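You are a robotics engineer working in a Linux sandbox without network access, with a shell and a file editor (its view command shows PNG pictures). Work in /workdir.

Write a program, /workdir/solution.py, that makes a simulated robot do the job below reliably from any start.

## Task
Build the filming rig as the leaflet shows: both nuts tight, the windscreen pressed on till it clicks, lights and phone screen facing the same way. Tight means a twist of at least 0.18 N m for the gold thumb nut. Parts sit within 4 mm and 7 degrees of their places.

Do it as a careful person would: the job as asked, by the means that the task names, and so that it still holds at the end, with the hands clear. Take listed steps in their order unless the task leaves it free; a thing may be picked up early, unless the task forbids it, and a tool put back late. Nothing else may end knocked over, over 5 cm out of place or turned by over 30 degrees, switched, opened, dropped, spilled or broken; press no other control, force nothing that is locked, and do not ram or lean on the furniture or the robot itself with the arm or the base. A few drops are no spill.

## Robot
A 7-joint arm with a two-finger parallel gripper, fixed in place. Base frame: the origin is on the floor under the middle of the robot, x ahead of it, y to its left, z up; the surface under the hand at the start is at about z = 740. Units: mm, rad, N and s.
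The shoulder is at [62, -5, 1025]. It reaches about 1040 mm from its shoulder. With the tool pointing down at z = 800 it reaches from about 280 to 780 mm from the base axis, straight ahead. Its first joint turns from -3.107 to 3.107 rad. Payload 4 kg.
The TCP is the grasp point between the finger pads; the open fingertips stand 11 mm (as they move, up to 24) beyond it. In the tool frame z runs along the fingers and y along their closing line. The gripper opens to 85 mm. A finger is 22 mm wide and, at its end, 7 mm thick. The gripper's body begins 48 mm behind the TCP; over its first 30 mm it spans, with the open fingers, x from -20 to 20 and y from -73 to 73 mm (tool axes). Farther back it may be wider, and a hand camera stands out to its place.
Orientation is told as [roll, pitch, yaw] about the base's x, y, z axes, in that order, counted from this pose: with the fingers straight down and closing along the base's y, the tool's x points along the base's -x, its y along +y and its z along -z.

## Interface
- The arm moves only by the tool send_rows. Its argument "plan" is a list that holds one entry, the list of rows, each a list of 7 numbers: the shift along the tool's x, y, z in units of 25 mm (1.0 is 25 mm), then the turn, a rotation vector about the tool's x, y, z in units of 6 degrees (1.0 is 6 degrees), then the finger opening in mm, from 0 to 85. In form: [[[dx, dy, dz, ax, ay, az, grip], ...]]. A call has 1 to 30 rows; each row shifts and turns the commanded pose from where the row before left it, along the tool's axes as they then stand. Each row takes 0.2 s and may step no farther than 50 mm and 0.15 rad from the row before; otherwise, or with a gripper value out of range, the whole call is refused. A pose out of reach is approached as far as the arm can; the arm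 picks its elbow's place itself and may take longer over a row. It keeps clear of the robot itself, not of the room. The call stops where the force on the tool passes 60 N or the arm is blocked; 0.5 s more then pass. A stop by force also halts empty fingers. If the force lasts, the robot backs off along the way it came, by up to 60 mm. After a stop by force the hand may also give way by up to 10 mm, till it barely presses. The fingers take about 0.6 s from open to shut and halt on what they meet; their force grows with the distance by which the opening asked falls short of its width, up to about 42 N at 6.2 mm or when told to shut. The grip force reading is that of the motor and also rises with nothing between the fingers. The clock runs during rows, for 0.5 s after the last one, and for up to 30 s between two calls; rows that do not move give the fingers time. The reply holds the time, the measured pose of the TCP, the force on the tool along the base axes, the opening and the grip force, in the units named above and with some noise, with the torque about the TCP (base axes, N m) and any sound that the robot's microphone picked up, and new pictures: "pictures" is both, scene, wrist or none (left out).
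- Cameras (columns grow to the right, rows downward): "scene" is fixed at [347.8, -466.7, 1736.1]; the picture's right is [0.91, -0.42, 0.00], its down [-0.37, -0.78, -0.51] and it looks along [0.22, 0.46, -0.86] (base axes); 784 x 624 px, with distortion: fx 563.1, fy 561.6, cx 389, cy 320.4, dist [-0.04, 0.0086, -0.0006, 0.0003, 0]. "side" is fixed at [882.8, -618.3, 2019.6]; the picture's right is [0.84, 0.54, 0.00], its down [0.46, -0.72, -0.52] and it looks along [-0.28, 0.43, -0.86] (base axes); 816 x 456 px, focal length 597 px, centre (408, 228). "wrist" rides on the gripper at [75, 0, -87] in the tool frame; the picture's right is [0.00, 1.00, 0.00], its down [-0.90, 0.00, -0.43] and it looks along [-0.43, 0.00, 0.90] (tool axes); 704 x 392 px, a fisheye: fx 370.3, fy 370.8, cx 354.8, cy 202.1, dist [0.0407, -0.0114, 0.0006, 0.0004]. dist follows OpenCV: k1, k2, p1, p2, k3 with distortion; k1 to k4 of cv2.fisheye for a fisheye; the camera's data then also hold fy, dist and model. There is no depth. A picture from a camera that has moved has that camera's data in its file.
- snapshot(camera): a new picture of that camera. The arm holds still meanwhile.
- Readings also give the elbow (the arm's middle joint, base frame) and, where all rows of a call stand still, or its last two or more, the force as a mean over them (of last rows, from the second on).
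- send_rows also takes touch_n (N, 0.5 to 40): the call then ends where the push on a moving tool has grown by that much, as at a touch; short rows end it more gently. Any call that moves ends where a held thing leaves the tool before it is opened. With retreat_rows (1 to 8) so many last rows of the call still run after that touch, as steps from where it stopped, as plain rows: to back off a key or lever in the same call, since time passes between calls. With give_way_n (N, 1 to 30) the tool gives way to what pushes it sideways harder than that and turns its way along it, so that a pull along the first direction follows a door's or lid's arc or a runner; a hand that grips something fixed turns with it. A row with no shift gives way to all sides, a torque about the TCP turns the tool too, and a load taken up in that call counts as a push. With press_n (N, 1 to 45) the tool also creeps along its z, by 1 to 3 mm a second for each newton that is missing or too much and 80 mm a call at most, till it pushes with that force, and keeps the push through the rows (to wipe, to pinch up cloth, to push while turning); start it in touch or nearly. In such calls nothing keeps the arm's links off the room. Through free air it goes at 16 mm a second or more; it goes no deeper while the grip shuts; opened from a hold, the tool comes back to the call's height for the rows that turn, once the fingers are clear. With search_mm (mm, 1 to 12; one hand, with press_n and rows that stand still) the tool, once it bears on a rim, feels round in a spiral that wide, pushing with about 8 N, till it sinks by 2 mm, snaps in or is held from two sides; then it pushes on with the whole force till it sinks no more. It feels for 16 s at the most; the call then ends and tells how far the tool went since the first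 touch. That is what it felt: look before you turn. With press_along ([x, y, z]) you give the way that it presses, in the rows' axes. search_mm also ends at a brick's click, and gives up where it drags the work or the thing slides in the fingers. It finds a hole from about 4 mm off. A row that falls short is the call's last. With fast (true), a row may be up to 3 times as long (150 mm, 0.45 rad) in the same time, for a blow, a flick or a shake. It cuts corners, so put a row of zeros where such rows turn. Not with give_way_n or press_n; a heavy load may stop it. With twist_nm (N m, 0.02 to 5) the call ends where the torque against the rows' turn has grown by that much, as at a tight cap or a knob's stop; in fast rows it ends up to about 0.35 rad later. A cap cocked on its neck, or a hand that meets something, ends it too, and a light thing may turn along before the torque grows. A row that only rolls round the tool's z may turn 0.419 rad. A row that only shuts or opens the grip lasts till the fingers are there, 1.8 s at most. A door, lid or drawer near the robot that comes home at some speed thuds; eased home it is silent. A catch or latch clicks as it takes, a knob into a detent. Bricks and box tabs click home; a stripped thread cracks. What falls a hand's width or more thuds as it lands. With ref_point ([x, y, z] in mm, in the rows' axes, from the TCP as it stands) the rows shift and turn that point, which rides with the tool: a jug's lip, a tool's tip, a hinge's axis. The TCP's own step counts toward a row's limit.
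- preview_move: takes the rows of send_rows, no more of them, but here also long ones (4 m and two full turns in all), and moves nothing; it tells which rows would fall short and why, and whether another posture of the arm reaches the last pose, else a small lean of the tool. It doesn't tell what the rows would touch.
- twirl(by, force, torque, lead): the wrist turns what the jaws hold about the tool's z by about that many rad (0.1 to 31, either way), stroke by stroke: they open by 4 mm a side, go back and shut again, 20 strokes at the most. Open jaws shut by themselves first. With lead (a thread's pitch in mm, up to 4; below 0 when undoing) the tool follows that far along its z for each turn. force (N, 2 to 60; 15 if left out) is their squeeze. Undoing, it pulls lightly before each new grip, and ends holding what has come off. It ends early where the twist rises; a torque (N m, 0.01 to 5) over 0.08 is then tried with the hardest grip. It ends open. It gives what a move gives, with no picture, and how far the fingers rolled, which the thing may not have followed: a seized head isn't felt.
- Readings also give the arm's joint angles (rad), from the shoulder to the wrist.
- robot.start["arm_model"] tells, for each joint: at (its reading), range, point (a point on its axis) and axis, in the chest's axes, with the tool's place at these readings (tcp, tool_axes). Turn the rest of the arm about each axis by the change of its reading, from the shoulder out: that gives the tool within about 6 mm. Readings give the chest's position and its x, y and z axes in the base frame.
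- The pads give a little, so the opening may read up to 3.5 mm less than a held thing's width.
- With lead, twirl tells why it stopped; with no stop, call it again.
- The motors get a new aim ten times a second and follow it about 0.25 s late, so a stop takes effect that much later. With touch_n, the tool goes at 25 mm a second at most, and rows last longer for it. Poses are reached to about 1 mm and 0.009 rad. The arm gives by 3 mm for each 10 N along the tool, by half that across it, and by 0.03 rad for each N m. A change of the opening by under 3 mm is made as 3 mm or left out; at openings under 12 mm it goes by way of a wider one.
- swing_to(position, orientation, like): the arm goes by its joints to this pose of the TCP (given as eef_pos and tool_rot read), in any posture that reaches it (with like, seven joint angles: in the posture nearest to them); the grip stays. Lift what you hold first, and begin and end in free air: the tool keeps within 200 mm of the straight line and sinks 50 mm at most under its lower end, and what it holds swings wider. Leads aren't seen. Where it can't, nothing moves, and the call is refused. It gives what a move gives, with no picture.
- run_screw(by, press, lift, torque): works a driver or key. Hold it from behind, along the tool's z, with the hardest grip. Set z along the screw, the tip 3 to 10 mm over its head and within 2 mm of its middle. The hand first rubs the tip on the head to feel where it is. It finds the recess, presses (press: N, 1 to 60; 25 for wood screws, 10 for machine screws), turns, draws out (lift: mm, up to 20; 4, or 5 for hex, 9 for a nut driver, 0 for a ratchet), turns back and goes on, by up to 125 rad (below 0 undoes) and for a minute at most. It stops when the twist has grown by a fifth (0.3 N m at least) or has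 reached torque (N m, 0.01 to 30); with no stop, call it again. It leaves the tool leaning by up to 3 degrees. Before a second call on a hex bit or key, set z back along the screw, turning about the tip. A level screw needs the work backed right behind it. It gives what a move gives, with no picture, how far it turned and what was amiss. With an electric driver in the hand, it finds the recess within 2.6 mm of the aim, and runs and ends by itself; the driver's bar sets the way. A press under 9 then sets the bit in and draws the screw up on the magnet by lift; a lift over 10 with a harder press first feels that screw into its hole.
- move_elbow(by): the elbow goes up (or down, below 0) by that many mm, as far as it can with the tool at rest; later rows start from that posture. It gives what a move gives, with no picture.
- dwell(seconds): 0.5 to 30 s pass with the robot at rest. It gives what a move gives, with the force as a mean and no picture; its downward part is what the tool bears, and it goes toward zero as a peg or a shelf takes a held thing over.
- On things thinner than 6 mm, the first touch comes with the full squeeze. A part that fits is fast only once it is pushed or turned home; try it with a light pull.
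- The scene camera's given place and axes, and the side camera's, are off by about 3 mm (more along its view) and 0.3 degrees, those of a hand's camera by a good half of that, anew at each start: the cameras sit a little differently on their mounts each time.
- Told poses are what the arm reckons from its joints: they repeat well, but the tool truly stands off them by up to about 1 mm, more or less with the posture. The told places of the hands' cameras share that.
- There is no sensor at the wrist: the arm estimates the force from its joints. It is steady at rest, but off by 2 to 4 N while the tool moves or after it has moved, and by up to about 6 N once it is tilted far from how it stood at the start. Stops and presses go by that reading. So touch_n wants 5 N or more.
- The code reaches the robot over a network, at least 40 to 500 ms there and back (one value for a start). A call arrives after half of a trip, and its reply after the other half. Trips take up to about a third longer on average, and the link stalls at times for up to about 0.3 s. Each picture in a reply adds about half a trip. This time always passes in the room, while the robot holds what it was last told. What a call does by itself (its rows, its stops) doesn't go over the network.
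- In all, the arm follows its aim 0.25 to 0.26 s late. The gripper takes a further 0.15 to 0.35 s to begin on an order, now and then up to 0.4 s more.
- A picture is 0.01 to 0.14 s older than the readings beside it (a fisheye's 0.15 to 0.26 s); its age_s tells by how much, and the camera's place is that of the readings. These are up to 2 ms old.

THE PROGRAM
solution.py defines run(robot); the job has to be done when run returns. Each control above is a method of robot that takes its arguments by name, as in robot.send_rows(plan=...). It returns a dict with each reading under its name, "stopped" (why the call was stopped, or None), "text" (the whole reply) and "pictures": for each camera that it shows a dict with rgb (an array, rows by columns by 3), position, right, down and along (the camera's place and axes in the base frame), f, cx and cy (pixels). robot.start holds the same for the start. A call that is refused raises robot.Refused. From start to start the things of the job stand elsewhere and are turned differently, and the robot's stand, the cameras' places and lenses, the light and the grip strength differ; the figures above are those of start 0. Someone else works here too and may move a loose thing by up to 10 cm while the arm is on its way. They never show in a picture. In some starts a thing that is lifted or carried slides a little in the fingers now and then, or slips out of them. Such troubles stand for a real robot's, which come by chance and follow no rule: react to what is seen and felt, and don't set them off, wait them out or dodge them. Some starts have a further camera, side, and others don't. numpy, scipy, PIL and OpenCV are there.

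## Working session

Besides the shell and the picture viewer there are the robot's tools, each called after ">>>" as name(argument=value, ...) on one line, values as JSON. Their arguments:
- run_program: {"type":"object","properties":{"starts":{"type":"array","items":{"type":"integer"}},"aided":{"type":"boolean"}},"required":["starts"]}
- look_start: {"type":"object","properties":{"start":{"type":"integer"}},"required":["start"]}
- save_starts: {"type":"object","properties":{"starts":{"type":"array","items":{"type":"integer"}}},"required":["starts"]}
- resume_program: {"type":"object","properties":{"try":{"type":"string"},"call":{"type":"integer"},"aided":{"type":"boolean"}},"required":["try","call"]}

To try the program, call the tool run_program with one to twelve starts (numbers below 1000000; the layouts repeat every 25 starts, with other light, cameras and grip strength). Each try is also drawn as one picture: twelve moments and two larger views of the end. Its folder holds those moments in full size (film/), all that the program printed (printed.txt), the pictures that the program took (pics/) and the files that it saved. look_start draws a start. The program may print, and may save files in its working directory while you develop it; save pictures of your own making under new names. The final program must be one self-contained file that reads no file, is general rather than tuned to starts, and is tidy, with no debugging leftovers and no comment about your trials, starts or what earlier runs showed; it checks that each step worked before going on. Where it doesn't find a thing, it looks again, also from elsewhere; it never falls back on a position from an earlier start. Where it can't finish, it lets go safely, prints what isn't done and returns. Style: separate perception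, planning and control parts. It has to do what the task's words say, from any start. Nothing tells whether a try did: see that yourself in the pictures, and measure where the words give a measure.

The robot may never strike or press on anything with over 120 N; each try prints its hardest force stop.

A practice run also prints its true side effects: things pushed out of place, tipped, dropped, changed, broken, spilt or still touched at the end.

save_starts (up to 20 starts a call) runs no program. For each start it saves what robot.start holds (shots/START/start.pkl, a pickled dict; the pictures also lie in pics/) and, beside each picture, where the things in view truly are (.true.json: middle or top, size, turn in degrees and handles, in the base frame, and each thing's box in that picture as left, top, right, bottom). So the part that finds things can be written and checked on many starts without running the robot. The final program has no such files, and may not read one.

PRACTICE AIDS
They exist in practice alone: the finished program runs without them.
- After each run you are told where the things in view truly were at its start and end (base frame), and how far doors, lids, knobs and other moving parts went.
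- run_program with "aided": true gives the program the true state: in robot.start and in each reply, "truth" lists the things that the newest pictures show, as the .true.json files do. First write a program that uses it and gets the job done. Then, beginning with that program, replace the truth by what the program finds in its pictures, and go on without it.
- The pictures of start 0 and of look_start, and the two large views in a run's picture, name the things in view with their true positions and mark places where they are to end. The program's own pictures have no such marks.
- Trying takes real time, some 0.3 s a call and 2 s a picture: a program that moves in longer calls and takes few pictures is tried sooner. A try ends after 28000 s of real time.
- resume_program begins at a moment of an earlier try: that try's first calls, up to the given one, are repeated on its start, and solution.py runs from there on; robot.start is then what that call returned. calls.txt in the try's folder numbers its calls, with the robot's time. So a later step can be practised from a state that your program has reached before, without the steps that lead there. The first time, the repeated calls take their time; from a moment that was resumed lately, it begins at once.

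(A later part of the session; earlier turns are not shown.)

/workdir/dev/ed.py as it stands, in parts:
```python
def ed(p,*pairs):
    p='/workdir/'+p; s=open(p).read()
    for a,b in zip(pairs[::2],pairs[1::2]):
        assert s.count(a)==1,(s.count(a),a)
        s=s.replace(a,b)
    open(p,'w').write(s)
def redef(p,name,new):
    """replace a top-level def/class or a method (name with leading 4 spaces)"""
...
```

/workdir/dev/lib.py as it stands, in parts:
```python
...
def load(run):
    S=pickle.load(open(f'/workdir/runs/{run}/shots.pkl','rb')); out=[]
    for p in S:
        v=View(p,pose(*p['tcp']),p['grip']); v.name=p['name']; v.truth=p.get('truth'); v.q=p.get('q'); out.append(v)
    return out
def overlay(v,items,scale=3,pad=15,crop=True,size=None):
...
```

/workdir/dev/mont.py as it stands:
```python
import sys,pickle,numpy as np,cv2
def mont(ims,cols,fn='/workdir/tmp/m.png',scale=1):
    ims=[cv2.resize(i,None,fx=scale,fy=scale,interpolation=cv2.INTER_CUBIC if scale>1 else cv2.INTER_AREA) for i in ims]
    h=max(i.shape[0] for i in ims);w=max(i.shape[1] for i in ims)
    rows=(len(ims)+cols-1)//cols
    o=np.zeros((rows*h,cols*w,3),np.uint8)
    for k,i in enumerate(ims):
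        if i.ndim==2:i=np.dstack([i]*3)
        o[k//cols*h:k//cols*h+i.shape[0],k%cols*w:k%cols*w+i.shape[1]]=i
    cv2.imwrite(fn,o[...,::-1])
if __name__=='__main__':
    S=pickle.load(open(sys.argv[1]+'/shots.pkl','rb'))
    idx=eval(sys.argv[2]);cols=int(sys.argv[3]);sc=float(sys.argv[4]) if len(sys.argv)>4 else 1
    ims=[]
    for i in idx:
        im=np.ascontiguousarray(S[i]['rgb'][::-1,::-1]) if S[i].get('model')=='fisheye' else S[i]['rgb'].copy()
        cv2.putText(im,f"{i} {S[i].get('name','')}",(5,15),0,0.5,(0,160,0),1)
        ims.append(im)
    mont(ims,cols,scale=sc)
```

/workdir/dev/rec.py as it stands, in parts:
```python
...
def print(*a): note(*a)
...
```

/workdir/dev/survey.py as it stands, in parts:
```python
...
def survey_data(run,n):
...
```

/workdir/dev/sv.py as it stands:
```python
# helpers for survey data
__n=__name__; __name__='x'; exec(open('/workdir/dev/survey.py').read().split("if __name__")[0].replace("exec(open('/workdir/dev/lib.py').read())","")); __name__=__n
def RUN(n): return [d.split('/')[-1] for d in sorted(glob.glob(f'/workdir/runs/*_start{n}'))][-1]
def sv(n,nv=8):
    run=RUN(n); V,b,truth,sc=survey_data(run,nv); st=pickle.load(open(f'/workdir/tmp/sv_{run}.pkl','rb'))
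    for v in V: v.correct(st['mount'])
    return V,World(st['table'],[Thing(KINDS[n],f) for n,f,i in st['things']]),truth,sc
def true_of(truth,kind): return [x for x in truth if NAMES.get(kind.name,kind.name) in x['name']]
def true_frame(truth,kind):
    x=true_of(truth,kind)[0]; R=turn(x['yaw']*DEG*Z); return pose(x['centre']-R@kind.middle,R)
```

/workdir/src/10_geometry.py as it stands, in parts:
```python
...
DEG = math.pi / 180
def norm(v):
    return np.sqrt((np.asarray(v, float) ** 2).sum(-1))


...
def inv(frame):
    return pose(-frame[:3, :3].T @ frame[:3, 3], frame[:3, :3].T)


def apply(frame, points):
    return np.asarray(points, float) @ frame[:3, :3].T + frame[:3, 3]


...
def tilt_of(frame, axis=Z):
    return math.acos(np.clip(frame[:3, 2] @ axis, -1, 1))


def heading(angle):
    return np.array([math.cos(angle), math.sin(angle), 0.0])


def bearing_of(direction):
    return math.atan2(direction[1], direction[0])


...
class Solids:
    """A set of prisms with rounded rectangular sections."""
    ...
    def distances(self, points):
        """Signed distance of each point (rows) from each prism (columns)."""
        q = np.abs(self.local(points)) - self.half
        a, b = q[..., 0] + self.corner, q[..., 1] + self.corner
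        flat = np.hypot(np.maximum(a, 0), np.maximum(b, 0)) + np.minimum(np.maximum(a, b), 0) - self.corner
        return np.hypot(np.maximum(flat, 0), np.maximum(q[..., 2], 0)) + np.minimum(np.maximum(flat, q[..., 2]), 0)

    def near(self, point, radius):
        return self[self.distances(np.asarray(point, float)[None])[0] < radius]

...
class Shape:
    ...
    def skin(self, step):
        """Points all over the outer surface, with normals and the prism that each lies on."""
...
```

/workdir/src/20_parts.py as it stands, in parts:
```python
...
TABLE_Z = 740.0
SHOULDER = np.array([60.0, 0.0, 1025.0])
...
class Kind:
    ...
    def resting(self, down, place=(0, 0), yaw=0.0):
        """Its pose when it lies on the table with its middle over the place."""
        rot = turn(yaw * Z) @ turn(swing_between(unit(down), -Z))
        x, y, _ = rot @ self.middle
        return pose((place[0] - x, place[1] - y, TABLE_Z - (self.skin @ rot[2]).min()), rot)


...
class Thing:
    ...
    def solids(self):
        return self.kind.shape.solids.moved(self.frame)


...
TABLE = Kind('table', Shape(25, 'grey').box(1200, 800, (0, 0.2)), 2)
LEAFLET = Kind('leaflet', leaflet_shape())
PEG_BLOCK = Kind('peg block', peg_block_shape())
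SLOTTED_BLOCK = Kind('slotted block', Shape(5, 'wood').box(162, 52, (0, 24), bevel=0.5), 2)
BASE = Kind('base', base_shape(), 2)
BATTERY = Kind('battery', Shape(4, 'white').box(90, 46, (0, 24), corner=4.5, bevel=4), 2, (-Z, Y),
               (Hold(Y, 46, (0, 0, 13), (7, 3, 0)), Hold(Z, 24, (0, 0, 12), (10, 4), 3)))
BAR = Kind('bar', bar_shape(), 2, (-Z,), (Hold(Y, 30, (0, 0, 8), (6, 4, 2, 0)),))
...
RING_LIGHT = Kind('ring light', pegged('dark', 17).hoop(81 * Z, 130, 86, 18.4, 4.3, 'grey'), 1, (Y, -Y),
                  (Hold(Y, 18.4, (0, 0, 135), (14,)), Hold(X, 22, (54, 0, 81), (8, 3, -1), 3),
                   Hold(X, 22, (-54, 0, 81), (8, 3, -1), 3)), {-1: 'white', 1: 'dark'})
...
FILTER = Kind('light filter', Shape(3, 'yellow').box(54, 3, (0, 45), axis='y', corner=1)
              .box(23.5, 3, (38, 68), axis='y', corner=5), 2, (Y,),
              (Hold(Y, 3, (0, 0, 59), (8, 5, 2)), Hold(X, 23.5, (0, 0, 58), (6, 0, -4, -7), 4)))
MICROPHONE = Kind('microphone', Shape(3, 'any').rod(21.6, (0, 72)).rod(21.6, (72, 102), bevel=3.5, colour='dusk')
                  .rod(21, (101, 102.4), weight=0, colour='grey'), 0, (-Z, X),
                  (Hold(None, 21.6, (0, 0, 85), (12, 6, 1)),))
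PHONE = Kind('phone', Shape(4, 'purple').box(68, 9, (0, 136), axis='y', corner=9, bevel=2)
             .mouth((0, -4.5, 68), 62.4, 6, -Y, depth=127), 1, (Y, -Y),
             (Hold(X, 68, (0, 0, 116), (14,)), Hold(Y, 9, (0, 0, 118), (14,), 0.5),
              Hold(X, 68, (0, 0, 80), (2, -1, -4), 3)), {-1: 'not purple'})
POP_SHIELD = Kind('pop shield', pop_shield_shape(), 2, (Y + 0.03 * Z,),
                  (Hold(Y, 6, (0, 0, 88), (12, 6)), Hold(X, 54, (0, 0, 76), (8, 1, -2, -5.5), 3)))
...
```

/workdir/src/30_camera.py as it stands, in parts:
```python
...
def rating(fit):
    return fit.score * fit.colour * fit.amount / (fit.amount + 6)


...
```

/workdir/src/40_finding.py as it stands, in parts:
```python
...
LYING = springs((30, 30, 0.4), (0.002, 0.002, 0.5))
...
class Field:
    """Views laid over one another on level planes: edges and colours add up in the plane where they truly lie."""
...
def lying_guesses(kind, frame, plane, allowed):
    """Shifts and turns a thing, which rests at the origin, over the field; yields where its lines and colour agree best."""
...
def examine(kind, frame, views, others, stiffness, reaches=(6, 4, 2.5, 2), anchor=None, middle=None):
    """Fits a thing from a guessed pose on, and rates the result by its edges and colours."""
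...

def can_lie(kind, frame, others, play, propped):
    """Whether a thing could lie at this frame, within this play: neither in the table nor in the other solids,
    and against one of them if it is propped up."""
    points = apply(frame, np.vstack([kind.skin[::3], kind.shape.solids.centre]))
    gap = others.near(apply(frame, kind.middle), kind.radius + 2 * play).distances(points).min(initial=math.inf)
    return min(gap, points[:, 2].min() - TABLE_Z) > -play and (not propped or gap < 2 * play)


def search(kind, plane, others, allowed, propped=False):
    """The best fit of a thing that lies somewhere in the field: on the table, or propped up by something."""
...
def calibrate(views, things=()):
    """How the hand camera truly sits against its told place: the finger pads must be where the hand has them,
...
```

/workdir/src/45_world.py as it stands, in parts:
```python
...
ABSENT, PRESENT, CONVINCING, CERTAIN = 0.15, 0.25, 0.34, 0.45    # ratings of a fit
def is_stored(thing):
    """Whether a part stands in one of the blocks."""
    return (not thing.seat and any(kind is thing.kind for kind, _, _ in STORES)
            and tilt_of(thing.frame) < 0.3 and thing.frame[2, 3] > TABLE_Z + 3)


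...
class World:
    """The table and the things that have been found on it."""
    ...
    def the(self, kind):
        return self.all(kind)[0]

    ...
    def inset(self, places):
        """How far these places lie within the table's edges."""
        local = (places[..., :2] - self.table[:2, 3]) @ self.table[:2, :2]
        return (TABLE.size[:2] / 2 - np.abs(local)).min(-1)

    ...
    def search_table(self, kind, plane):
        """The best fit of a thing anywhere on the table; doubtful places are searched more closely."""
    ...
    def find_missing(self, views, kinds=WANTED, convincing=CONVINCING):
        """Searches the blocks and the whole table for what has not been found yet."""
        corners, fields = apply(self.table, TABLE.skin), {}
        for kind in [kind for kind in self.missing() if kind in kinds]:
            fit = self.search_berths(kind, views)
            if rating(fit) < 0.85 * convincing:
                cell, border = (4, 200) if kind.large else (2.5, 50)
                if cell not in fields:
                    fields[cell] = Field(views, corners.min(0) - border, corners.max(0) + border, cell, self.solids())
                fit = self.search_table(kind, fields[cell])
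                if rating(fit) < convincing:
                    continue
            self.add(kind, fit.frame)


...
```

```bash
cd /workdir; export OMP_NUM_THREADS=1 OPENBLAS_NUM_THREADS=1; cat > tmp/a.py <<'E'
exec(open('/workdir/dev/lib.py').read()); exec(open('/workdir/dev/sv.py').read())
for n,kind in ((104,BATTERY),(106,BATTERY),(115,BATTERY)):
    V,W,truth,sc=sv(n); t=W.the(kind); T=true_frame(truth,kind)
    big=World(W.table,[x for x in W.things if x.kind in (BAR,PEG_BLOCK,SLOTTED_BLOCK,BASE,RING_LIGHT,POP_SHIELD,PHONE,FILTER,MICROPHONE)])
    corners=apply(W.table,TABLE.skin)
    F=Field(V,corners.min(0)-50,corners.max(0)+50,2.5,big.solids()); oth=W.solids(t)
    for d in kind.downs:
        print(n,[(round(float(s),2),round(norm(apply(f,kind.middle)-apply(T,kind.middle))),can_lie(kind,f,oth,6,False)) for s,f in itertools.islice(lying_guesses(kind,kind.resting(d),F,lambda p:W.inset(p)>35),60) if can_lie(kind,f,oth,6,False)][:8])
for n in (101,100,102):
    V,W,truth,sc=sv(n); print(W.table[:3,3],bearing_of(W.table[:3,0])/DEG)
    if n==101: mont([overlay(v,[(TABLE.shape,W.table)],scale=1,crop=False) for v in V[:6]],2)
E
python3 tmp/a.py
```

```text
104 [(0.5, 2, True), (0.34, 8, True), (0.28, 671, True), (0.25, 669, True), (0.23, 15, True), (0.23, 669, True), (0.21, 8, True), (0.2, 12, True)]
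104 [(0.27, 628, True), (0.23, 676, True), (0.23, 18, True), (0.23, 22, True), (0.23, 22, True), (0.22, 622, True), (0.22, 645, True), (0.22, 666, True)]
106 [(0.48, 3, True), (0.27, 14, True), (0.26, 9, True), (0.22, 486, True), (0.22, 10, True), (0.22, 13, True), (0.21, 19, True), (0.18, 10, True)]
106 [(0.28, 400, True), (0.26, 442, True), (0.26, 413, True), (0.26, 260, True), (0.25, 403, True), (0.25, 417, True), (0.25, 391, True), (0.25, 425, True)]
115 [(0.54, 4, True), (0.27, 8, True), (0.26, 884, True), (0.26, 13, True), (0.25, 9, True), (0.21, 14, True), (0.21, 870, True), (0.2, 14, True)]
115 [(0.32, 530, True), (0.31, 548, True), (0.31, 521, True), (0.3, 499, True), (0.3, 490, True), (0.3, 438, True), (0.29, 410, True), (0.29, 512, True)]
[848.2  332.1  739.81] -0.23382124459041972
[647.56 134.51 739.07] -89.92578694479691
[646.96 135.   739.45] -90.09982533231069
```

View /workdir/tmp/m.png

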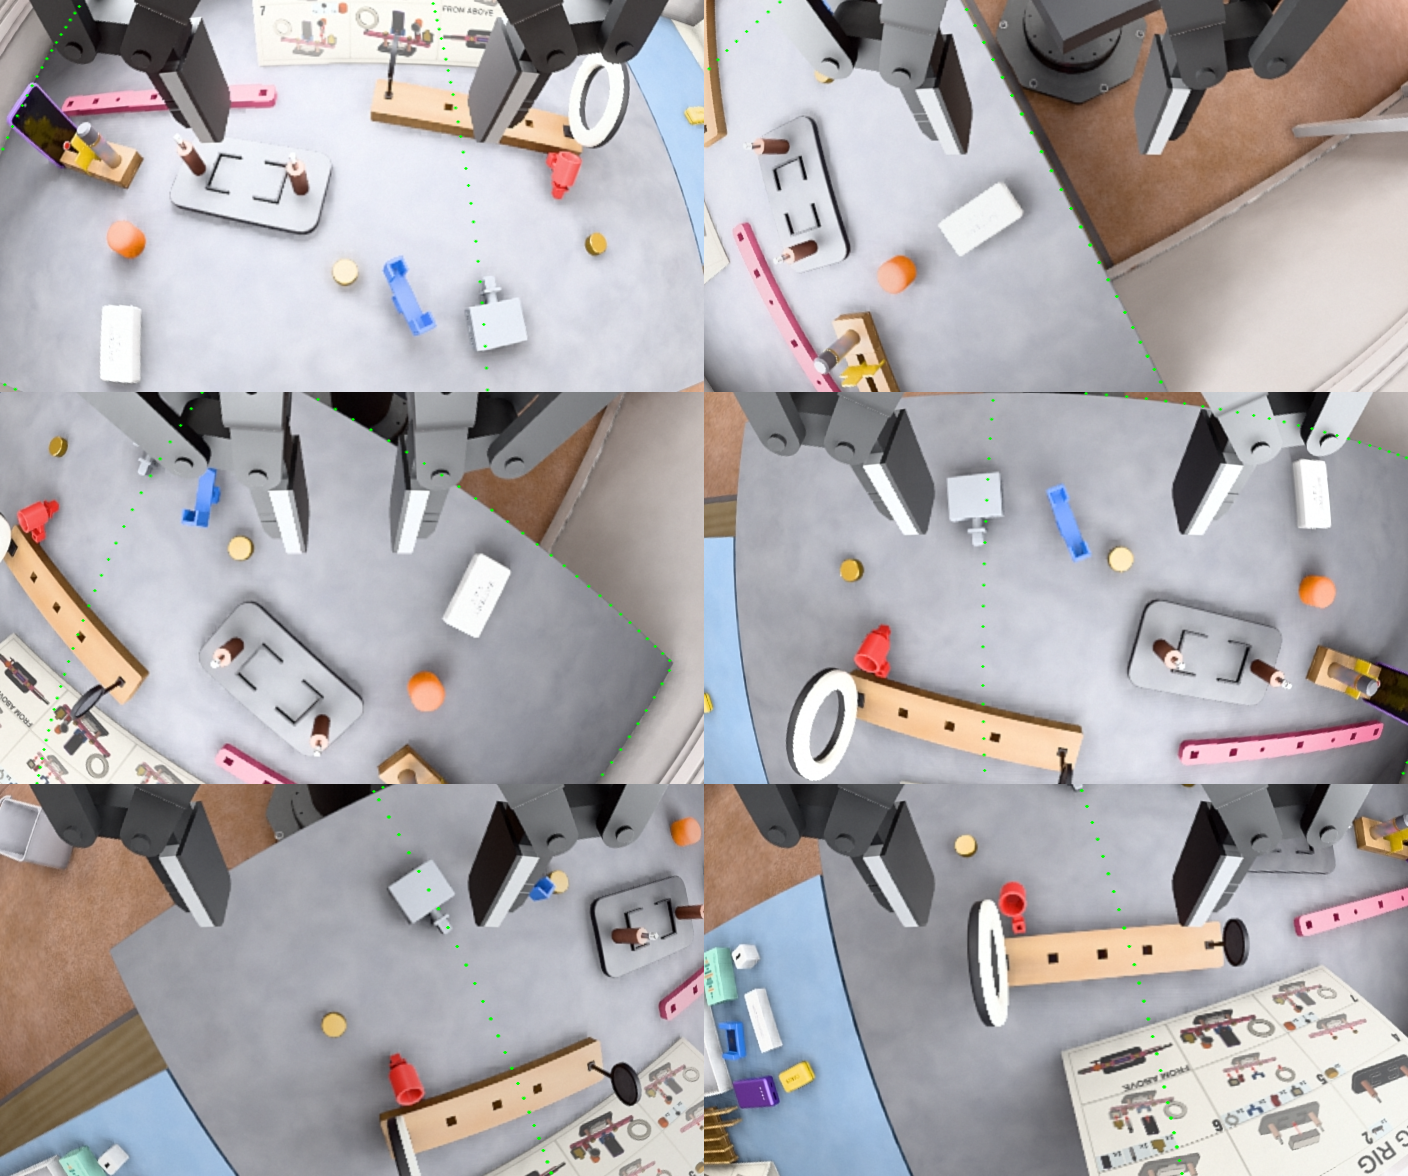

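```bash
cd /workdir; export OMP_NUM_THREADS=1 OPENBLAS_NUM_THREADS=1; cat > tmp/a.py <<'E'
exec(open('/workdir/dev/lib.py').read()); exec(open('/workdir/dev/sv.py').read())
for n in (104,106,115):
    V,W,truth,sc=sv(n); print(n,'battery in base frame',apply(inv(W.the(BASE).frame),W.the(BATTERY).middle))
for f in sorted(glob.glob('/workdir/tmp/sv_0*.pkl')):
    T=pickle.load(open(f,'rb'))['table']; print(f[-7:-4],T[:3,3].round(1),round(bearing_of(T[:3,0])/DEG),end=' | ')
print()
V,W,truth,sc=sv(101); b=survey_data(RUN(101),1)[1]
V=survey_data(RUN(101),8)[0]; calibrate(V)
guess=SHOULDER+600*heading(b); plane=Field(V,guess-1150,guess+1150,8,Solids())
for s,f in itertools.islice(lying_guesses(TABLE,TABLE.resting(-Z),plane,lambda p:norm(p-guess[:2])<400),8):
    reach = 2 * plane.cell * max(v.focal[0] / norm(v.eye - f[:3, 3]) for v in plane.views)
    fit = examine(TABLE, f, plane.views, Solids(), LYING, (max(reach, 5), max(reach / 2, 4), 3, 2, 2))
    print('%.2f'%s,f[:2,3],round(bearing_of(f[:3,0])/DEG),'->',fit.frame[:3,3],'%.2f %.2f'%(fit.score,fit.colour),tilt_of(fit.frame)/DEG,can_lie(TABLE,fit.frame,Solids(),4,False))
V,W,truth,sc=sv(122); print(true_of(truth,LEAFLET))
corners=apply(W.table,TABLE.skin); F=Field(V,corners.min(0)-200,corners.max(0)+200,4,W.solids())
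fit=search(LEAFLET,F,W.solids(),lambda p:W.inset(p)>0.7*LEAFLET.size[1]); print(fit.frame[:3,3],bearing_of(fit.frame[:3,0])/DEG,fit.score,fit.colour,LEAFLET.size)
fit=search(LEAFLET,F,Solids(),lambda p:W.inset(p)>50); print(fit.frame[:3,3],bearing_of(fit.frame[:3,0])/DEG,fit.score,fit.colour,W.inset(apply(fit.frame,LEAFLET.middle)))
pts=apply(fit.frame,LEAFLET.skin);print('   ',[(x.kind.name,round(x.solids.distances(pts).min())) for x in W.things if x.solids.distances(pts).min()<10],pts[:,2].min())
E
python3 tmp/a.py
```

```text
104 battery in base frame [-0.27  4.96 25.62]
106 battery in base frame [-5.07  0.83 25.  ]
115 battery in base frame [ 0.37  4.97 25.49]
rt1 [648.4 135.3 740.1] -90 | rt3 [648.3 234.6 739.6] -90 | t51 [645.4 137.  740.7] -90 | t54 [698.7 133.8 739. ] -90 | t56 [699.1 136.9 739.4] -90 | t57 [649.5 133.9 738.9] -90 | 100 [647.6 134.5 739.1] -90 | 101 [848.2 332.1 739.8] 0 | 102 [647.  135.  739.5] -90 | 103 [647.7 236.8 740.1] -90 | 104 [697.8 134.8 739.4] -90 | 105 [646.5  35.4 739.6] -90 | 106 [698.5 136.  739.3] -90 | 107 [647.7 134.8 739.8] -90 | 108 [648.8  86.3 739.7] -90 | 109 [647.6 184.5 739.4] -90 | 110 [648.2 136.3 739.7] -90 | 111 [698.7 135.2 740.3] -90 | 112 [697.6  83.7 739.9] -90 | 113 [649.3 135.8 739.8] -90 | 114 [646.8  33.2 741.6] -90 | 115 [648.4 185.4 739.6] -90 | 116 [ 483.7 -501.7  740.3] -135 | 117 [647.3  85.5 738.7] -90 | 118 [438.5 552.5 739.5] -45 | 119 [647.1 234.5 740.7] -90 | 120 [647.8 134.7 740. ] -90 | 121 [698.2  85.7 739.9] -90 | 122 [569.1 188.4 739.5] -90 | 123 [649.6 236.8 739.1] -90 | 
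0.29 [647.61 141.97] 91 -> [648.81 138.12 739.23] 0.60 0.70 0.37213170289476294 False
0.22 [535.61 141.97] 91 -> [536.47 137.79 739.06] 0.42 0.67 0.26890328715109396 False
0.19 [335.61 133.97] 92 -> [334.35 131.38 740.05] 0.18 0.65 0.02960723964853921 True
0.14 [847.61 357.97] 1 -> [848.51 352.4  739.84] 0.29 0.72 0.17910302127851696 True
0.13 [759.61 141.97] 89 -> [757.43 132.68 739.66] 0.25 0.68 0.003905168964982409 True
0.12 [855.61 -66.03] 179 -> [849.11 -67.6  739.72] 0.30 0.72 0.17212040421425823 True
0.11 [ 687.61 -170.03] 96 -> [ 687.78 -178.02  739.96] 0.14 0.66 0.11572139204339181 True
0.11 [359.61 -98.03] 94 -> [ 368.46 -100.01  739.98] 0.15 0.65 0.02918904962679689 True
[{'name': 'filming rig leaflet', 'centre': [936.0, 110.0, 873.0], 'size': [420.0, 193.0, 265.0], 'yaw': -82.0, 'tilt': 0, 'foot_top_z': [740.0, 1005.0]}]
[612.91 274.5  739.73] 90.95510872709639 0.401708151872407 0.7481948541687908 [420.   200.59 265.05]
[935.9  112.98 743.06] -81.52732488495084 0.7364406036368482 0.7351624226293557 28.315951029641326
    [] 741.9272451360267
```

```bash
cd /workdir; export OMP_NUM_THREADS=1 OPENBLAS_NUM_THREADS=1; cat > tmp/e.py <<'E'
exec(open('/workdir/dev/ed.py').read())
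redef('src/40_finding.py','can_lie','''
def can_lie(kind, frame, others, play, propped):
    """Whether a thing could lie at this frame, within this play: it is not in the other solids,
    and if it is propped up, it is against one of them and not in the table."""
    points = apply(frame, np.vstack([kind.skin[::3], kind.shape.solids.centre]))
    gap = others.near(apply(frame, kind.middle), kind.radius + 2 * play).distances(points).min(initial=math.inf)
    return gap > -play and (not propped or (gap < 2 * play and points[:, 2].min() > TABLE_Z - play))
''')
ed('src/45_world.py','''            if rating(fit) < 0.85 * convincing:
                cell, border = (4, 200) if kind.large else (2.5, 50)
                if cell not in fields:
                    fields[cell] = Field(views, corners.min(0) - border, corners.max(0) + border, cell, self.solids())
                fit = self.search_table(kind, fields[cell])
''','''            if rating(fit) < (0.85 * convincing if is_stored(Thing(kind, fit.frame)) else CERTAIN):
                cell, border = (4, 200) if kind.large else (2.5, 50)
                if cell not in fields:
                    fields[cell] = Field(views, corners.min(0) - border, corners.max(0) + border, cell, self.solids())
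                fit = max(fit, self.search_table(kind, fields[cell]), key=rating)
''')
E
python3 tmp/e.py; (dev/sall.sh 8 > tmp/sall.out 2>&1 &); cat src/55_space.py
```

```text
# =====================================================================================
# Planning: free space and routes
# =====================================================================================

@dataclass
class Body:
    """Points on something that moves, each with the distance that it has to keep; balls enclose groups of them."""
    points: np.ndarray
    keep: np.ndarray
    ball: np.ndarray       # of each point
    centres: np.ndarray
    radii: np.ndarray

    @staticmethod
    def of(points, keep):
        ball = np.unique(np.rint(points / 42), axis=0, return_inverse=True)[1].ravel()
        centres = np.array([points[ball == i].mean(0) for i in range(ball.max() + 1)])
        radii = np.zeros(len(centres))
        np.maximum.at(radii, ball, norm(points - centres[ball]) + keep)
        return Body(points, keep, ball, centres, radii)

    def moved(self, frame):
        return replace(self, points=apply(frame, self.points), centres=apply(frame, self.centres))

    def __add__(self, other):
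        other = replace(other, ball=other.ball + len(self.radii))
        return Body(*(np.concatenate(pair) for pair in zip(vars(self).values(), vars(other).values())))


@functools.lru_cache(maxsize=None)
def hand_body(opening):
    """The hand in the tool frame; the farther behind the fingertips, the more distance it keeps."""
    fingers, layers = finger_shape(opening), []
    for shape, step in ((fingers, 5), (fingers, 10), (wrist_shape(), 17)):
        points = shape.skin(step)[0]
        layers.append(points[(tip_reach(opening) - points[:, 2] < 37.5) == (step == 5)])
    points = np.vstack(layers)
    return Body.of(points, np.interp(tip_reach(opening) - points[:, 2], (0, 10, 40, 100, 200), (1, 1, 3, 8, 15)))


@functools.lru_cache(maxsize=None)
def part_body(kind):
    return Body.of(kind.skin, np.ones(len(kind.skin)))


def laden_body(opening, kind, in_hand):
    return hand_body(round(opening)) + part_body(kind).moved(in_hand)


class Space:
    """Tells how freely the hand and its load stand among the things, the table, the walls and the robot."""
    AMPLE = 30.0

    def __init__(self, world, *left_out):
        self.table, self.solids = world.table, world.solids(*left_out)
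        reach = (np.abs(self.solids.rot) @ self.solids.half[..., None])[..., 0]
        self.low, self.high = self.solids.centre - reach, self.solids.centre + reach

    def headroom(self, points):
        """How far the points are from the table, the walls round it and the robot's stand."""
        local = (points - self.table[:3, 3]) @ self.table[:3, :3]
        beyond = np.maximum(np.abs(local[:, 0]) - TABLE.size[0] / 2, local[:, 1] - TABLE.size[1] / 2)
        column = np.maximum(np.hypot(*(points[:, :2] - SHOULDER[:2]).T) - 95, points[:, 2] - SHOULDER[2] - 200)
        return np.minimum(np.minimum(points[:, 2] - TABLE_Z, 35 - beyond), column)

    def clearance(self, body, *tools, enough=0.0, ample=AMPLE):
        """The least room to spare at these tool poses, up to ample; the search ends once it is less than enough.
        The table, the walls and the stand count only where they are too near."""
        least = ample
        for tool in tools:
            centres = apply(tool, body.centres)
            close = (self.headroom(centres) < body.radii)[body.ball]
            overstep = (self.headroom(apply(tool, body.points[close])) - body.keep[close]).min(initial=0)
            least = min(least, overstep) if overstep < 0 else least
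            reach = (body.radii + max(least, 0))[:, None]
            near = ((self.low < (centres + reach).max(0)) & (self.high > (centres - reach).min(0))).all(1)
            if least >= enough and near.any():
                pairs = self.solids[near].distances(centres) < reach
                close, solids = pairs.any(1)[body.ball], self.solids[near][pairs.any(0)]
                if len(solids):
                    least = min(least, (solids.distances(apply(tool, body.points[close])) - body.keep[close, None]).min())
            if least < enough:
                break
        return least

    def line_is_free(self, body, start, end):
        """Whether the straight way keeps clear of everything, or at least no tighter than its ends."""
        need = min(self.clearance(body, start, end, enough=-np.inf, ample=3) - 0.5, 2)
        length = max(norm(end[:3, 3] - start[:3, 3]), 200 * angle_between(start, end), 1)
        tools = [blend(start, end, share) for share in spread(0, 1, 8 / length)]
        return self.clearance(body, *tools, enough=need, ample=3) >= need

    def along_swing(self, body, start, end):
        tools = swing_path(start, end)
        lowest = min((body.points @ tool[2, :3]).min() + tool[2, 3] for tool in tools)
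        return min(lowest - TABLE_Z, self.clearance(body, *tools))

    def may_swing(self, body, start, end):
        """Whether a swing by the joints keeps clear of everything and does not sag."""
        heights = [tool[2, 3] for tool in swing_path(start, end)]
        return min(heights) > min(heights[0], heights[-1]) - 40 and self.along_swing(body, start, end) > 6


def swing_path(start, end):
    count = 2 + int(np.abs(end - start) @ (600, 500, 300, 400, 200, 350, 150) / 35)
    return [tool_of(joints) for joints in np.linspace(start, end, count)]


def raised(tool, z):
    """The pose at height z over the tool's; drawn toward a middling distance, or turned, as far as the joints demand."""
    out = (tool[:3, 3] - WRIST_TO_TCP * tool[:3, 2] - SHOULDER) * (1, 1, 0)
    changes = sorted(itertools.product(range(0, 260, 15), (0, 0.3, -0.3, 0.7, -0.7)), key=lambda c: c[0] + 200 * abs(c[1]))
    poses = (shifted(turned_about(tool, yaw * Z, tool[:3, 3]),
                     max(z - tool[2, 3], 0) * Z + drawn * unit(out) * np.sign(400 - norm(out))) for drawn, yaw in changes)
    return next((high for high in poses if posture(high) is not None), None)


def climb(space, body, low, high):
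    """Poses from low to high: straight if that is free, else by way of a step back or aside."""
    if norm(high[:3, 3] - low[:3, 3]) < 1:
        return [low]
    if space.line_is_free(body, low, high):
        return [low, high]
    ways = [-low[:3, 2], unit(low[:3, 2] * (-1, -1, 0))] + [heading(a) for a in spread(0, 2 * math.pi, 0.8)]
    for far, way in itertools.product((40, 90, 150), ways):
        via = shifted(low, far * way)
        for path in ([low, via, high], [low, via, shifted(via, max(high[2, 3] - via[2, 3], 0) * Z), high]):
            if strain_along(*path[1:]) < math.inf and all(space.line_is_free(body, *leg) for leg in zip(path, path[1:])):
                return path
    return None


def plan_route(space, body, tool, goal):
    """A way to the goal: poses to rise through, two postures to swing between, poses to sink through; or None."""
    close = norm(goal[:3, 3] - tool[:3, 3]) < 150 and angle_between(tool, goal) < 0.4
    if close and space.line_is_free(body, tool, goal):
        return [goal], None, []
    for spare, rise in itertools.product((22, 8), range(0, 400, 30)):
        z = max(tool[2, 3], goal[2, 3]) + rise
        first, last = raised(tool, z), raised(goal, z)
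        if first is None or last is None or space.along_swing(body, posture(first), posture(last)) < spare:
            continue
        up, down = climb(space, body, tool, first), climb(space, body, goal, last)
        if up and down:
            return up[1:], (posture(first), posture(last)), down[-2::-1]
    return None


def survey_stands(bearing, again=False):
    """Tool poses from which the hand camera, taken together, sees all of a table that lies toward the bearing."""
    arcs = (((310, 1160, 22, (-55, -25, 0, 25, 55)), (690, 1170, -8, (45, 15, -15, -45))) if again else
            ((380, 1170, 5, (45, 15, -15, -45)), (615, 1220, 2, (-33, 0, 33))))
    tools = [camera_stand(SHOULDER * (1, 1, 0) + far * heading(bearing + a * DEG) + z * Z, bearing + a * DEG, lean * DEG)
             for far, z, lean, angles in arcs for a in angles]
    return [tool for tool in tools if posture(tool) is not None]


def stands_over(space, body, place):
    """Tool poses to both sides of a place and well above it, from which the hand camera looks at it."""
    bearing = bearing_of(place - SHOULDER)
    for side in (1, -1):
        aside = place + 85 * side * heading(bearing + math.pi / 2)
        tools = (camera_stand(aside + up * (Z - math.tan(lean * DEG) * heading(bearing)), bearing, lean * DEG)
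                 for up in (290, 360, 430) for lean in (-10, 5, -25, 20, 35))
        yield from itertools.islice((t for t in tools if posture(t) is not None
                                     and space.clearance(body, t) > 25), 1)


def showing_stands(world, scene):
    """Tool poses over the table, best first, at which the scene camera sees a held part from close by,
    and nearly along the fingers' closing line."""
    rays = scene.rays(scene.middle + np.array(list(itertools.product((0, -190, 190), (0, -130, 130)))))
    found = []
    for ray, far, slant, roll in itertools.product(rays, range(480, 1150, 80), (12, 25), (0, 30, -30)):
        across, place = unit(np.cross(ray, Z)), scene.eye + far * ray
        closing = turn(slant * DEG * across) @ ray
        approach = turn(roll * DEG * closing) @ np.cross(closing, across)
        cost = 4.5 * far / scene.focal[0] + (slant + abs(roll)) / 30 + max(100 - world.inset(place), 0) / 100
        for side in (1, -1) if place[2] > TABLE_Z + 200 else ():
            tool = pose(place - 50 * approach, np.array([side * np.cross(closing, approach), side * closing, approach]).T)
            found.append((cost + strain_along(tool), tool))
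    return [tool for cost, tool in sorted(found, key=lambda pair: pair[0]) if cost < math.inf]


def vantages(space, body, tool, thing, others):
    """Poses a little above and beside the tool's from which the camera sees the thing, best first."""
    points = apply(thing.frame, thing.kind.skin[::max(1, len(thing.kind.skin) // 40)])
    sideways = unit(tool[:3, 1] * (1, 1, 0))
    found = []
    for far, up, side in itertools.product((70, 45, 20), (40, 75, 15), (1, -1)):
        stand = shifted(tool, up * Z + far * side * sideways)
        if (len(found) < 4 and strain_along(stand, tool) < math.inf and space.clearance(body, stand) > 10
                and space.line_is_free(body, stand, tool)):
            hidden = others.crossed(apply(stand, CAMERA_MOUNT[:3, 3]), points).any(1).mean()
            found.append((hidden + 0.03 * len(found), stand))
    return [stand for _, stand in sorted(found, key=lambda pair: pair[0])]
```

```bash
cd /workdir; export OMP_NUM_THREADS=1 OPENBLAS_NUM_THREADS=1; sed -n '/^class Shape/,$p' src/10_geometry.py; cat dev/x3.py dev/rec.py; cat tmp/s1.txt tmp/s2.txt
```

```text
class Shape:
    """A rigid thing: prisms for collisions and shadowing, and the lines that a camera sees on it."""

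    def __init__(self, step, colour='any'):
        self.step, self.colour = step, colour
        self.solids = Solids()
        self.colours = []
        self.lines = np.zeros((0, 12))     # point, two face normals, bevel, weight, prism
        self.barrels = np.zeros((0, 9))    # point on the axis, axis, radius, weight, prism

    def prism(self, centre, size, axis='z', corner=0.0, bevel=0.0, colour=None, weight=1.0, rot=None):
        """Adds a prism; `size` is along the shape's axes, or those of `rot`; `bevel` may differ for its two ends."""
        half = np.abs(AXIS_FRAMES[axis].T @ np.asarray(size, float)) / 2
        frame = pose(centre, AXIS_FRAMES[axis] if rot is None else rot @ AXIS_FRAMES[axis])
        index = len(self.solids)
        self.solids = Solids.union([self.solids, Solids(centre, frame[:3, :3], half, corner)])
        self.colours.append(colour or self.colour)
        if not weight:
            return self
        points, normals = outline(half[0], half[1], corner, self.step)
        bevels = np.broadcast_to(bevel, 2)
        for side, end_bevel in zip((-1, 1), bevels):
            self._lines(frame, points + side * half[2] * Z, normals, side * Z, end_bevel, weight, index)
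        along = spread(bevels[0] - half[2], half[2] - bevels[1], self.step)[:, None] * Z
        if corner >= half[:2].max() - 1e-6:
            self._barrels(frame, along, corner, weight, index)
        else:
            for sx, sy in itertools.product((1, -1), repeat=2):
                self._lines(frame, along + half * (sx, sy, 0), sx * X, sy * Y, max(corner, *bevels), weight, index)
        return self

    def box(self, xs, ys, zs, **style):
        """A prism between the given limits; a single number stands for a width about zero."""
        spans = np.array([(-s / 2, s / 2) if np.isscalar(s) else s for s in (xs, ys, zs)], float)
        return self.prism(spans.mean(1), np.abs(spans[:, 1] - spans[:, 0]), **style)

    def rod(self, diameter, zs, x=0.0, y=0.0, **style):
        size = (diameter, diameter, zs[1] - zs[0])
        return self.prism((x, y, (zs[0] + zs[1]) / 2), size, corner=diameter / 2, **style)

    def mouth(self, centre, width, corner=0.0, facing=Z, depth=None, bevel=0.0, weight=1.0):
        """The rim of a hole in a face."""
        points, normals = outline(width / 2, (depth or width) / 2, corner, min(self.step, width / 4))
        self._lines(pose(centre, turn(swing_between(Z, facing))), points, -normals, Z, bevel, weight, -1)
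        return self

    def hoop(self, centre, outer, inner, thickness, bevel, colour):
        """A ring about the y axis."""
        frame, middle = pose(centre, AXIS_FRAMES['y']), (outer + inner) / 4
        for a in spread(0, 2 * math.pi, math.pi / 8):
            rot = turn(a * Y)
            size = ((outer - inner) / 2 - 3, thickness - 1, 0.42 * middle)
            self.prism(centre + rot @ X * (middle - 0.3), size, corner=2, colour=colour, weight=0, rot=rot)
        for (radius, out), side in itertools.product(((outer / 2, 1), (inner / 2, -1)), (1, -1)):
            points, normals = outline(radius, radius, radius, self.step)
            self._lines(frame, points + side * thickness / 2 * Z, out * normals, side * Z, bevel, 1, -1)
        self._barrels(frame, spread(bevel - thickness / 2, thickness / 2 - bevel, self.step)[:, None] * Z, outer / 2, 1, -1)
        return self

    def join(self, other, frame):
        """Adds another shape, standing at this frame."""
        def renumbered(prisms):
            return np.where(prisms < 0, -1, prisms + len(self.solids))

        lines, barrels, rot = other.lines, other.barrels, frame[:3, :3].T
        lines = [apply(frame, lines[:, :3]), lines[:, 3:6] @ rot, lines[:, 6:9] @ rot, lines[:, 9:11], renumbered(lines[:, 11:])]
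        barrels = [apply(frame, barrels[:, :3]), barrels[:, 3:6] @ rot, barrels[:, 6:8], renumbered(barrels[:, 8:])]
        self.lines, self.barrels = np.vstack([self.lines, np.hstack(lines)]), np.vstack([self.barrels, np.hstack(barrels)])
        self.solids = Solids.union([self.solids, other.solids.moved(frame)])
        self.colours += other.colours

    def _lines(self, frame, points, first, second, bevel, weight, index):
        normals = [np.broadcast_to(n @ frame[:3, :3].T, points.shape) for n in (first, second)]
        rest = np.tile((bevel, weight, index), (len(points), 1))
        self.lines = np.vstack([self.lines, np.hstack([apply(frame, points), *normals, rest])])

    def _barrels(self, frame, points, radius, weight, index):
        rest = np.tile((*frame[:3, 2], radius, weight, index), (len(points), 1))
        self.barrels = np.vstack([self.barrels, np.hstack([apply(frame, points), rest])])

    def all_contours(self, eye):
        """Each line sample as seen from the eye: point, direction, outward normal, weight (0: averted), prism."""
        point, first, second = self.lines[:, 0:3], self.lines[:, 3:6], self.lines[:, 6:9]
        bevel, weight, prism = self.lines[:, 9:].T
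        hub = point - bevel[:, None] * (first + second)
        sight = unit(eye - point)
        a, b = (sight * first).sum(1), (sight * second).sum(1)
        crease = (a > 0) & (b > 0)
        out = unit(np.where(crease[:, None], first + second, first * np.abs(b)[:, None] + second * np.abs(a)[:, None]))
        weight = weight * ((a > 0) | (b > 0)) * np.where(crease, np.clip(1 - bevel / 2.5, 0, 1), 1)
        axis, radius = self.barrels[:, 3:6], self.barrels[:, 6:7]
        sight = eye - self.barrels[:, :3]
        sight = sight - (sight * axis).sum(1)[:, None] * axis
        lean = np.minimum(radius / np.maximum(norm(sight), 1e-6)[:, None], 1)
        across = np.cross(axis, unit(sight)) * np.sqrt(1 - lean ** 2)
        flanks = [unit(sight) * lean + side * across for side in (1, -1)]
        flank_weight = self.barrels[:, 7] * (lean[:, 0] < 0.6)
        return (np.vstack([hub + bevel[:, None] * out] + [self.barrels[:, :3] + radius * f for f in flanks]),
                np.vstack([np.cross(first, second), axis, axis]), np.vstack([out] + flanks),
                np.concatenate([weight, flank_weight, flank_weight]),
                np.concatenate([prism, self.barrels[:, 8], self.barrels[:, 8]]).astype(int))

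    def contours(self, eye):
        """The line samples that the eye sees: points, directions, outward normals, weights and their numbers."""
        point, along, out, weight, prism = self.all_contours(eye)
        keep = np.flatnonzero(weight > 0)
        hit = self.solids.crossed(eye, point[keep] + 0.35 * out[keep])
        keep = keep[~(hit & (np.arange(len(self.solids)) != prism[keep, None])).any(1)]
        return point[keep], along[keep], out[keep], weight[keep], keep

    def skin(self, step):
        """Points all over the outer surface, with normals and the prism that each lies on."""
        found = []
        for i, (centre, rot, half, corner) in enumerate(
                zip(self.solids.centre, self.solids.rot, self.solids.half, self.solids.corner)):
            rim, normals = outline(half[0], half[1], corner, step)
            levels = np.linspace(-half[2], half[2], 2 + int(2 * half[2] / step))
            lid = np.array([(x, y, 0) for x in spread(-half[0], half[0], step) for y in spread(-half[1], half[1], step)])
            lid = lid[norm(np.maximum(np.abs(lid[:, :2]) - half[:2] + corner, 0)) <= corner]
            patches = [(rim + z * Z, normals) for z in levels]
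            patches += [(lid + s * half[2] * Z, np.tile(s * Z, (len(lid), 1))) for s in (1, -1)]
            found += [np.column_stack([p @ rot.T + centre, n @ rot.T, np.full(len(p), i)]) for p, n in patches]
        found = np.vstack(found)
        found = found[self.solids.distances(found[:, :3] + 0.3 * found[:, 3:6]).min(1) > 0]
        return found[:, :3], found[:, 3:6], found[:, 6].astype(int)


def _collect(j):
    w, arm = j.worker, j.worker.arm
    scene = View(arm.robot.start['pictures']['scene'])
    stands = showing_stands(w.world, scene)
    shots = []
    for kind in (RING_LIGHT, POP_SHIELD, FILTER, PHONE, MICROPHONE, MOUNT, CRADLE, FILL_LIGHT, WINDSCREEN, NUT, BATTERY, BAR):
        try:
            if not w.world.all(kind): continue
            thing = w.world.the(kind)
            for _ in range(3):
                p = TransferPlanner(w.world, thing); best = (math.inf, None)
                for c, _, gs in p.picks:
                    if c >= best[0]: break
                    for g in gs:
                        if c + g.cost - gs[0].cost + p.pick_cost(g) < best[0]: best = (c + g.cost - gs[0].cost + p.pick_cost(g), g)
                if best[1] is None or w.take(thing, best[1]): break
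            if not w.load: continue
            back, learnt = arm.aim, len(DEV['log']) - 2
            space = Space(w.world)
            if any(space.clearance(w.body(), s) > 20 and w.try_travel(s) for s in stands[:10]):
                arm.rest(3, pictures='both')
                shots.append(dict(kind=kind.name, call=len(DEV['log']) - 1, learnt=learnt, in_hand=w.load.in_hand, tool=arm.tool, opening=arm.opening, mount=w.mount_error))
            w.travel(back); arm.lower(LIFT); w.let_go(thing.frame)
        except Setback as e:
            note('Setback', e)
            if w.load: break
    pickle.dump(shots, open('shown.pkl', 'wb'))
    raise KeyboardInterrupt
Job.make_room = _collect

# ---------------- dev: recording and resuming ----------------
import pickle, traceback, time as _time, base64
np.set_printoptions(precision=2, suppress=True, linewidth=170)
KINDS = {k.name: k for k in list(globals().values()) if isinstance(k, Kind)}
DEV = dict(log=[], states={}, notes=['-'], worker=None)
def note(*a):
    DEV['notes'].append('[%d] ' % (len(DEV['log']) - 1) + ' '.join(str(round(x, 2)) if isinstance(x, float) else str(x) for x in a))
    if DEV.get('echo'): _print(DEV['notes'][-1])
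_print = print
def print(*a): note(*a)
def state_of(w):
    return dict(table=w.world.table, mount=w.mount_error, things=[(t.kind.name, t.frame.copy(), SEATS.index(t.seat) if t.seat else None) for t in w.world.things])
def restore(w, s):
    w.world.table, w.mount_error = s['table'], s['mount']
    w.world.things = [Thing(KINDS[n], f, None if i is None else SEATS[i], checked=True) for n, f, i in s['things']]
def strip(r):
    return {**r, 'pictures': {k: {a: b for a, b in p.items() if a != 'rgb'} for k, p in (r.get('pictures') or {}).items()}}
class Recorder:
    def __init__(s, robot):
        s.robot, s.start, s.Refused = robot, robot.start, robot.Refused
        DEV['log'].append(('start', {}, strip(robot.start)))
    def __getattr__(s, name):
        def call(**k):
            t0 = _time.time()
            try: r = getattr(s.robot, name)(**k)
            except s.Refused as e:
                DEV['log'].append((name, k, str(e))); note('REFUSED', name, e); raise
            DEV['log'].append((name, k, dict(strip(r), real=_time.time() - t0)))
            if 'heard' in r['text']: note('SOUND', r.get('heard'))
            return r
        return call
def hook(owner, name, after=None, before=None):
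    d = globals(); f = d[name] if owner is None else getattr(owner, name)
    def g(*a, **k):
        try: before and before(*a, **k)
        except Exception: note('HOOK', traceback.format_exc()[-200:])
        r = f(*a, **k)
        try: after and after(r, *a, **k)
        except Exception: note('HOOK', traceback.format_exc()[-200:])
        return r
    if owner is None: d[name] = g
    else: setattr(owner, name, g)
def delta(a, b, p=(0, 0, 0)): return '%s %s' % (apply(b, p) - apply(a, p), rotvec_of(b[:3, :3] @ a[:3, :3].T) / DEG)
def brief(f): return '%.2f(%.2f/%.2f/%.0f)' % (rating(f), f.score, f.colour, f.amount)
TN = {'base':'rig base','bar':'rig bar','microphone':'pencil mic','phone':'purple phone','leaflet':'rig leaflet'}
def terr(kind, frame):
    r = next((r for n, k, r in [e for e in DEV['log'] if e][::-1] if not isinstance(r, str) and r.get('truth')), None)
    c = [t for t in r['truth'] if TN.get(kind.name, kind.name) in t['name']] if r else []
    if not c: return ''
    m = apply(frame, kind.middle); t = min(c, key=lambda t: norm(m - t['centre']))
    return ' T%s t%d' % ((t['centre'] - m).round(1), t['tilt'])
hook(None, 'note_changes', lambda r, *a, **k: (DEV.update(quiet=0), (r[0] or r[1]) and note('  CHANGES', [[t.kind.name for t in x] for x in r])), lambda *a, **k: DEV.update(quiet=1))
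hook(None, 'refit', lambda r, w, t, v: (not DEV.get('quiet') or rating(r) < 0.2) and note('  refit', t.kind.name, brief(r), delta(t.frame, r.frame, t.kind.middle), terr(t.kind, r.frame)))
hook(World, 'search_near', lambda r, w, k, p, *a, **o: note('  NEAR', k.name, brief(r), apply(r.frame, k.middle) - p, 'tilt', round(tilt_of(r.frame) / DEG), terr(k, r.frame)))
hook(Outline, 'locate', lambda r, o, h, v, *a, **k: note('  load', 'SLIP' if r[1] else '', delta(h, r[0]), terr(o.kind, v.tool @ r[0])))
hook(Outline, 'learn', lambda r, o, h, v: note('  learn', delta(h, r), terr(o.kind, v.tool @ r)))
hook(None, 'plan_site', lambda r, *a: note('site', r and (r[0][0, 0], r[1], [t.kind.name for t in r[2]]), 'cpu', _time.process_time()))
hook(Fitting, 'enter', lambda r, f, *a, **k: note('  enter', r, a, list(k.values()), 'short', float(f.short), f.arm.tool[:2, 3] - f.home[:2, 3]))
hook(Fitting, 'push_home', lambda r, f: note('  home', r, float(f.short)))
hook(Fitting, 'screw_down', lambda r, f: note('  screwed', r, float(f.short), f.arm.reply['stopped']))
hook(None, 'fit_in_seat', lambda r, w, t, v: note('  seated', t.kind.name, brief(r), delta(t.frame, r.frame), terr(t.kind, t.frame)))
hook(None, 'examine', lambda r, k, fr, v, o, st, *a, **b: st is HOSTING and note('  host', k.name, brief(r), delta(fr, r.frame, k.middle), terr(k, r.frame)))
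hook(None, 'press_on', lambda r, w, t, f: note('  PRESSED', t.kind.name, float(f), 'short', float(r), w.arm.sounds))
hook(None, 'stands_proud', lambda r, w, t, v: r and note('  PROUD', t.kind.name))
hook(None, 'has_fallen', lambda r, w, t, v: r and note('  FALLEN', t.kind.name))
hook(Arm, 'push', lambda r, a, f, i, fl: note('    push %d felt %.1f over floor %.1f' % (f, r, a.tool[2, 3] - fl)))
hook(Arm, 'twirl', lambda r, a, **k: note('    twirl', float(r), a.reply['stopped']))
hook(Worker, 'first_survey', lambda r, w: note('survey', [k.name for k in w.world.missing()]))
hook(Worker, 'shove', before=lambda w, t, p: note('SHOVE', t.kind.name, p[2][:3, 3] - p[1][:3, 3], round(tilt_of(p[1], -Z) / DEG)))
hook(Worker, 'review', before=lambda w: note('REVIEW'))
hook(Worker, 'lay_down', before=lambda w, t=None: note('lay down' if t else 'PARK'))
def _save(j, seats):
    w, i = j.worker, SEATS.index(seats[0])
    DEV['states']['c%d' % (len(DEV['log']) - 1)] = (len(DEV['log']) - 1, state_of(w))
    DEV['states'].setdefault(i, (len(DEV['log']) - 1, state_of(w)))
    if i >= STOP: raise KeyboardInterrupt
    note('=== seat', i, seats[0].kind.name, 't', w.arm.reply['time'], 'cpu', _time.process_time())
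hook(Job, 'advance', before=_save)
hook(Worker, '__init__', lambda r, w, *a: DEV.update(worker=w))
hook(Worker, 'take', before=lambda w, t, g: note('take', t.kind.name, 'cost', float(g.cost), 'w', g.width, 'tilt', round(tilt_of(g.tool_at(t.kind, t.frame), -Z) / DEG), 'up-tilt', round(tilt_of(g.hand, -Z) / DEG)))
hook(Worker, 'close_on', lambda r, w, *a: note('  width', w.arm.opening))
_survey, _room = Worker.first_survey, Job.make_room
Worker.first_survey = lambda w: restore(w, pickle.loads(base64.b64decode(STATE))) if STATE else _survey(w)
Job.make_room = lambda j: STATE or _room(j)
_run = run
def run(robot):
    try: _run(Recorder(robot))
    except KeyboardInterrupt: pass
    except Exception: note(traceback.format_exc()[-900:])
    if DEV['worker']: DEV['states']['end'] = (len(DEV['log']) - 1, state_of(DEV['worker']))
    if not DEV.get('echo'):
        pickle.dump(dict(log=DEV['log'], states=DEV['states'], state0=STATE), open('log.pkl', 'wb'))
        open('notes.txt', 'w').write('\n'.join(DEV['notes']) + '\n')
        _print(DEV['notes'][-1][-200:])
start100 57s    | low 
start101 40s    | low 
start102 37s    | low 
start103 43s  | ERR fill light e1 t-0 y-42 | low 
start112 60s    | low microphone 0.60/0.74
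start113 35s    | low 
start114 40s    | low 
start115 37s    | low 
```

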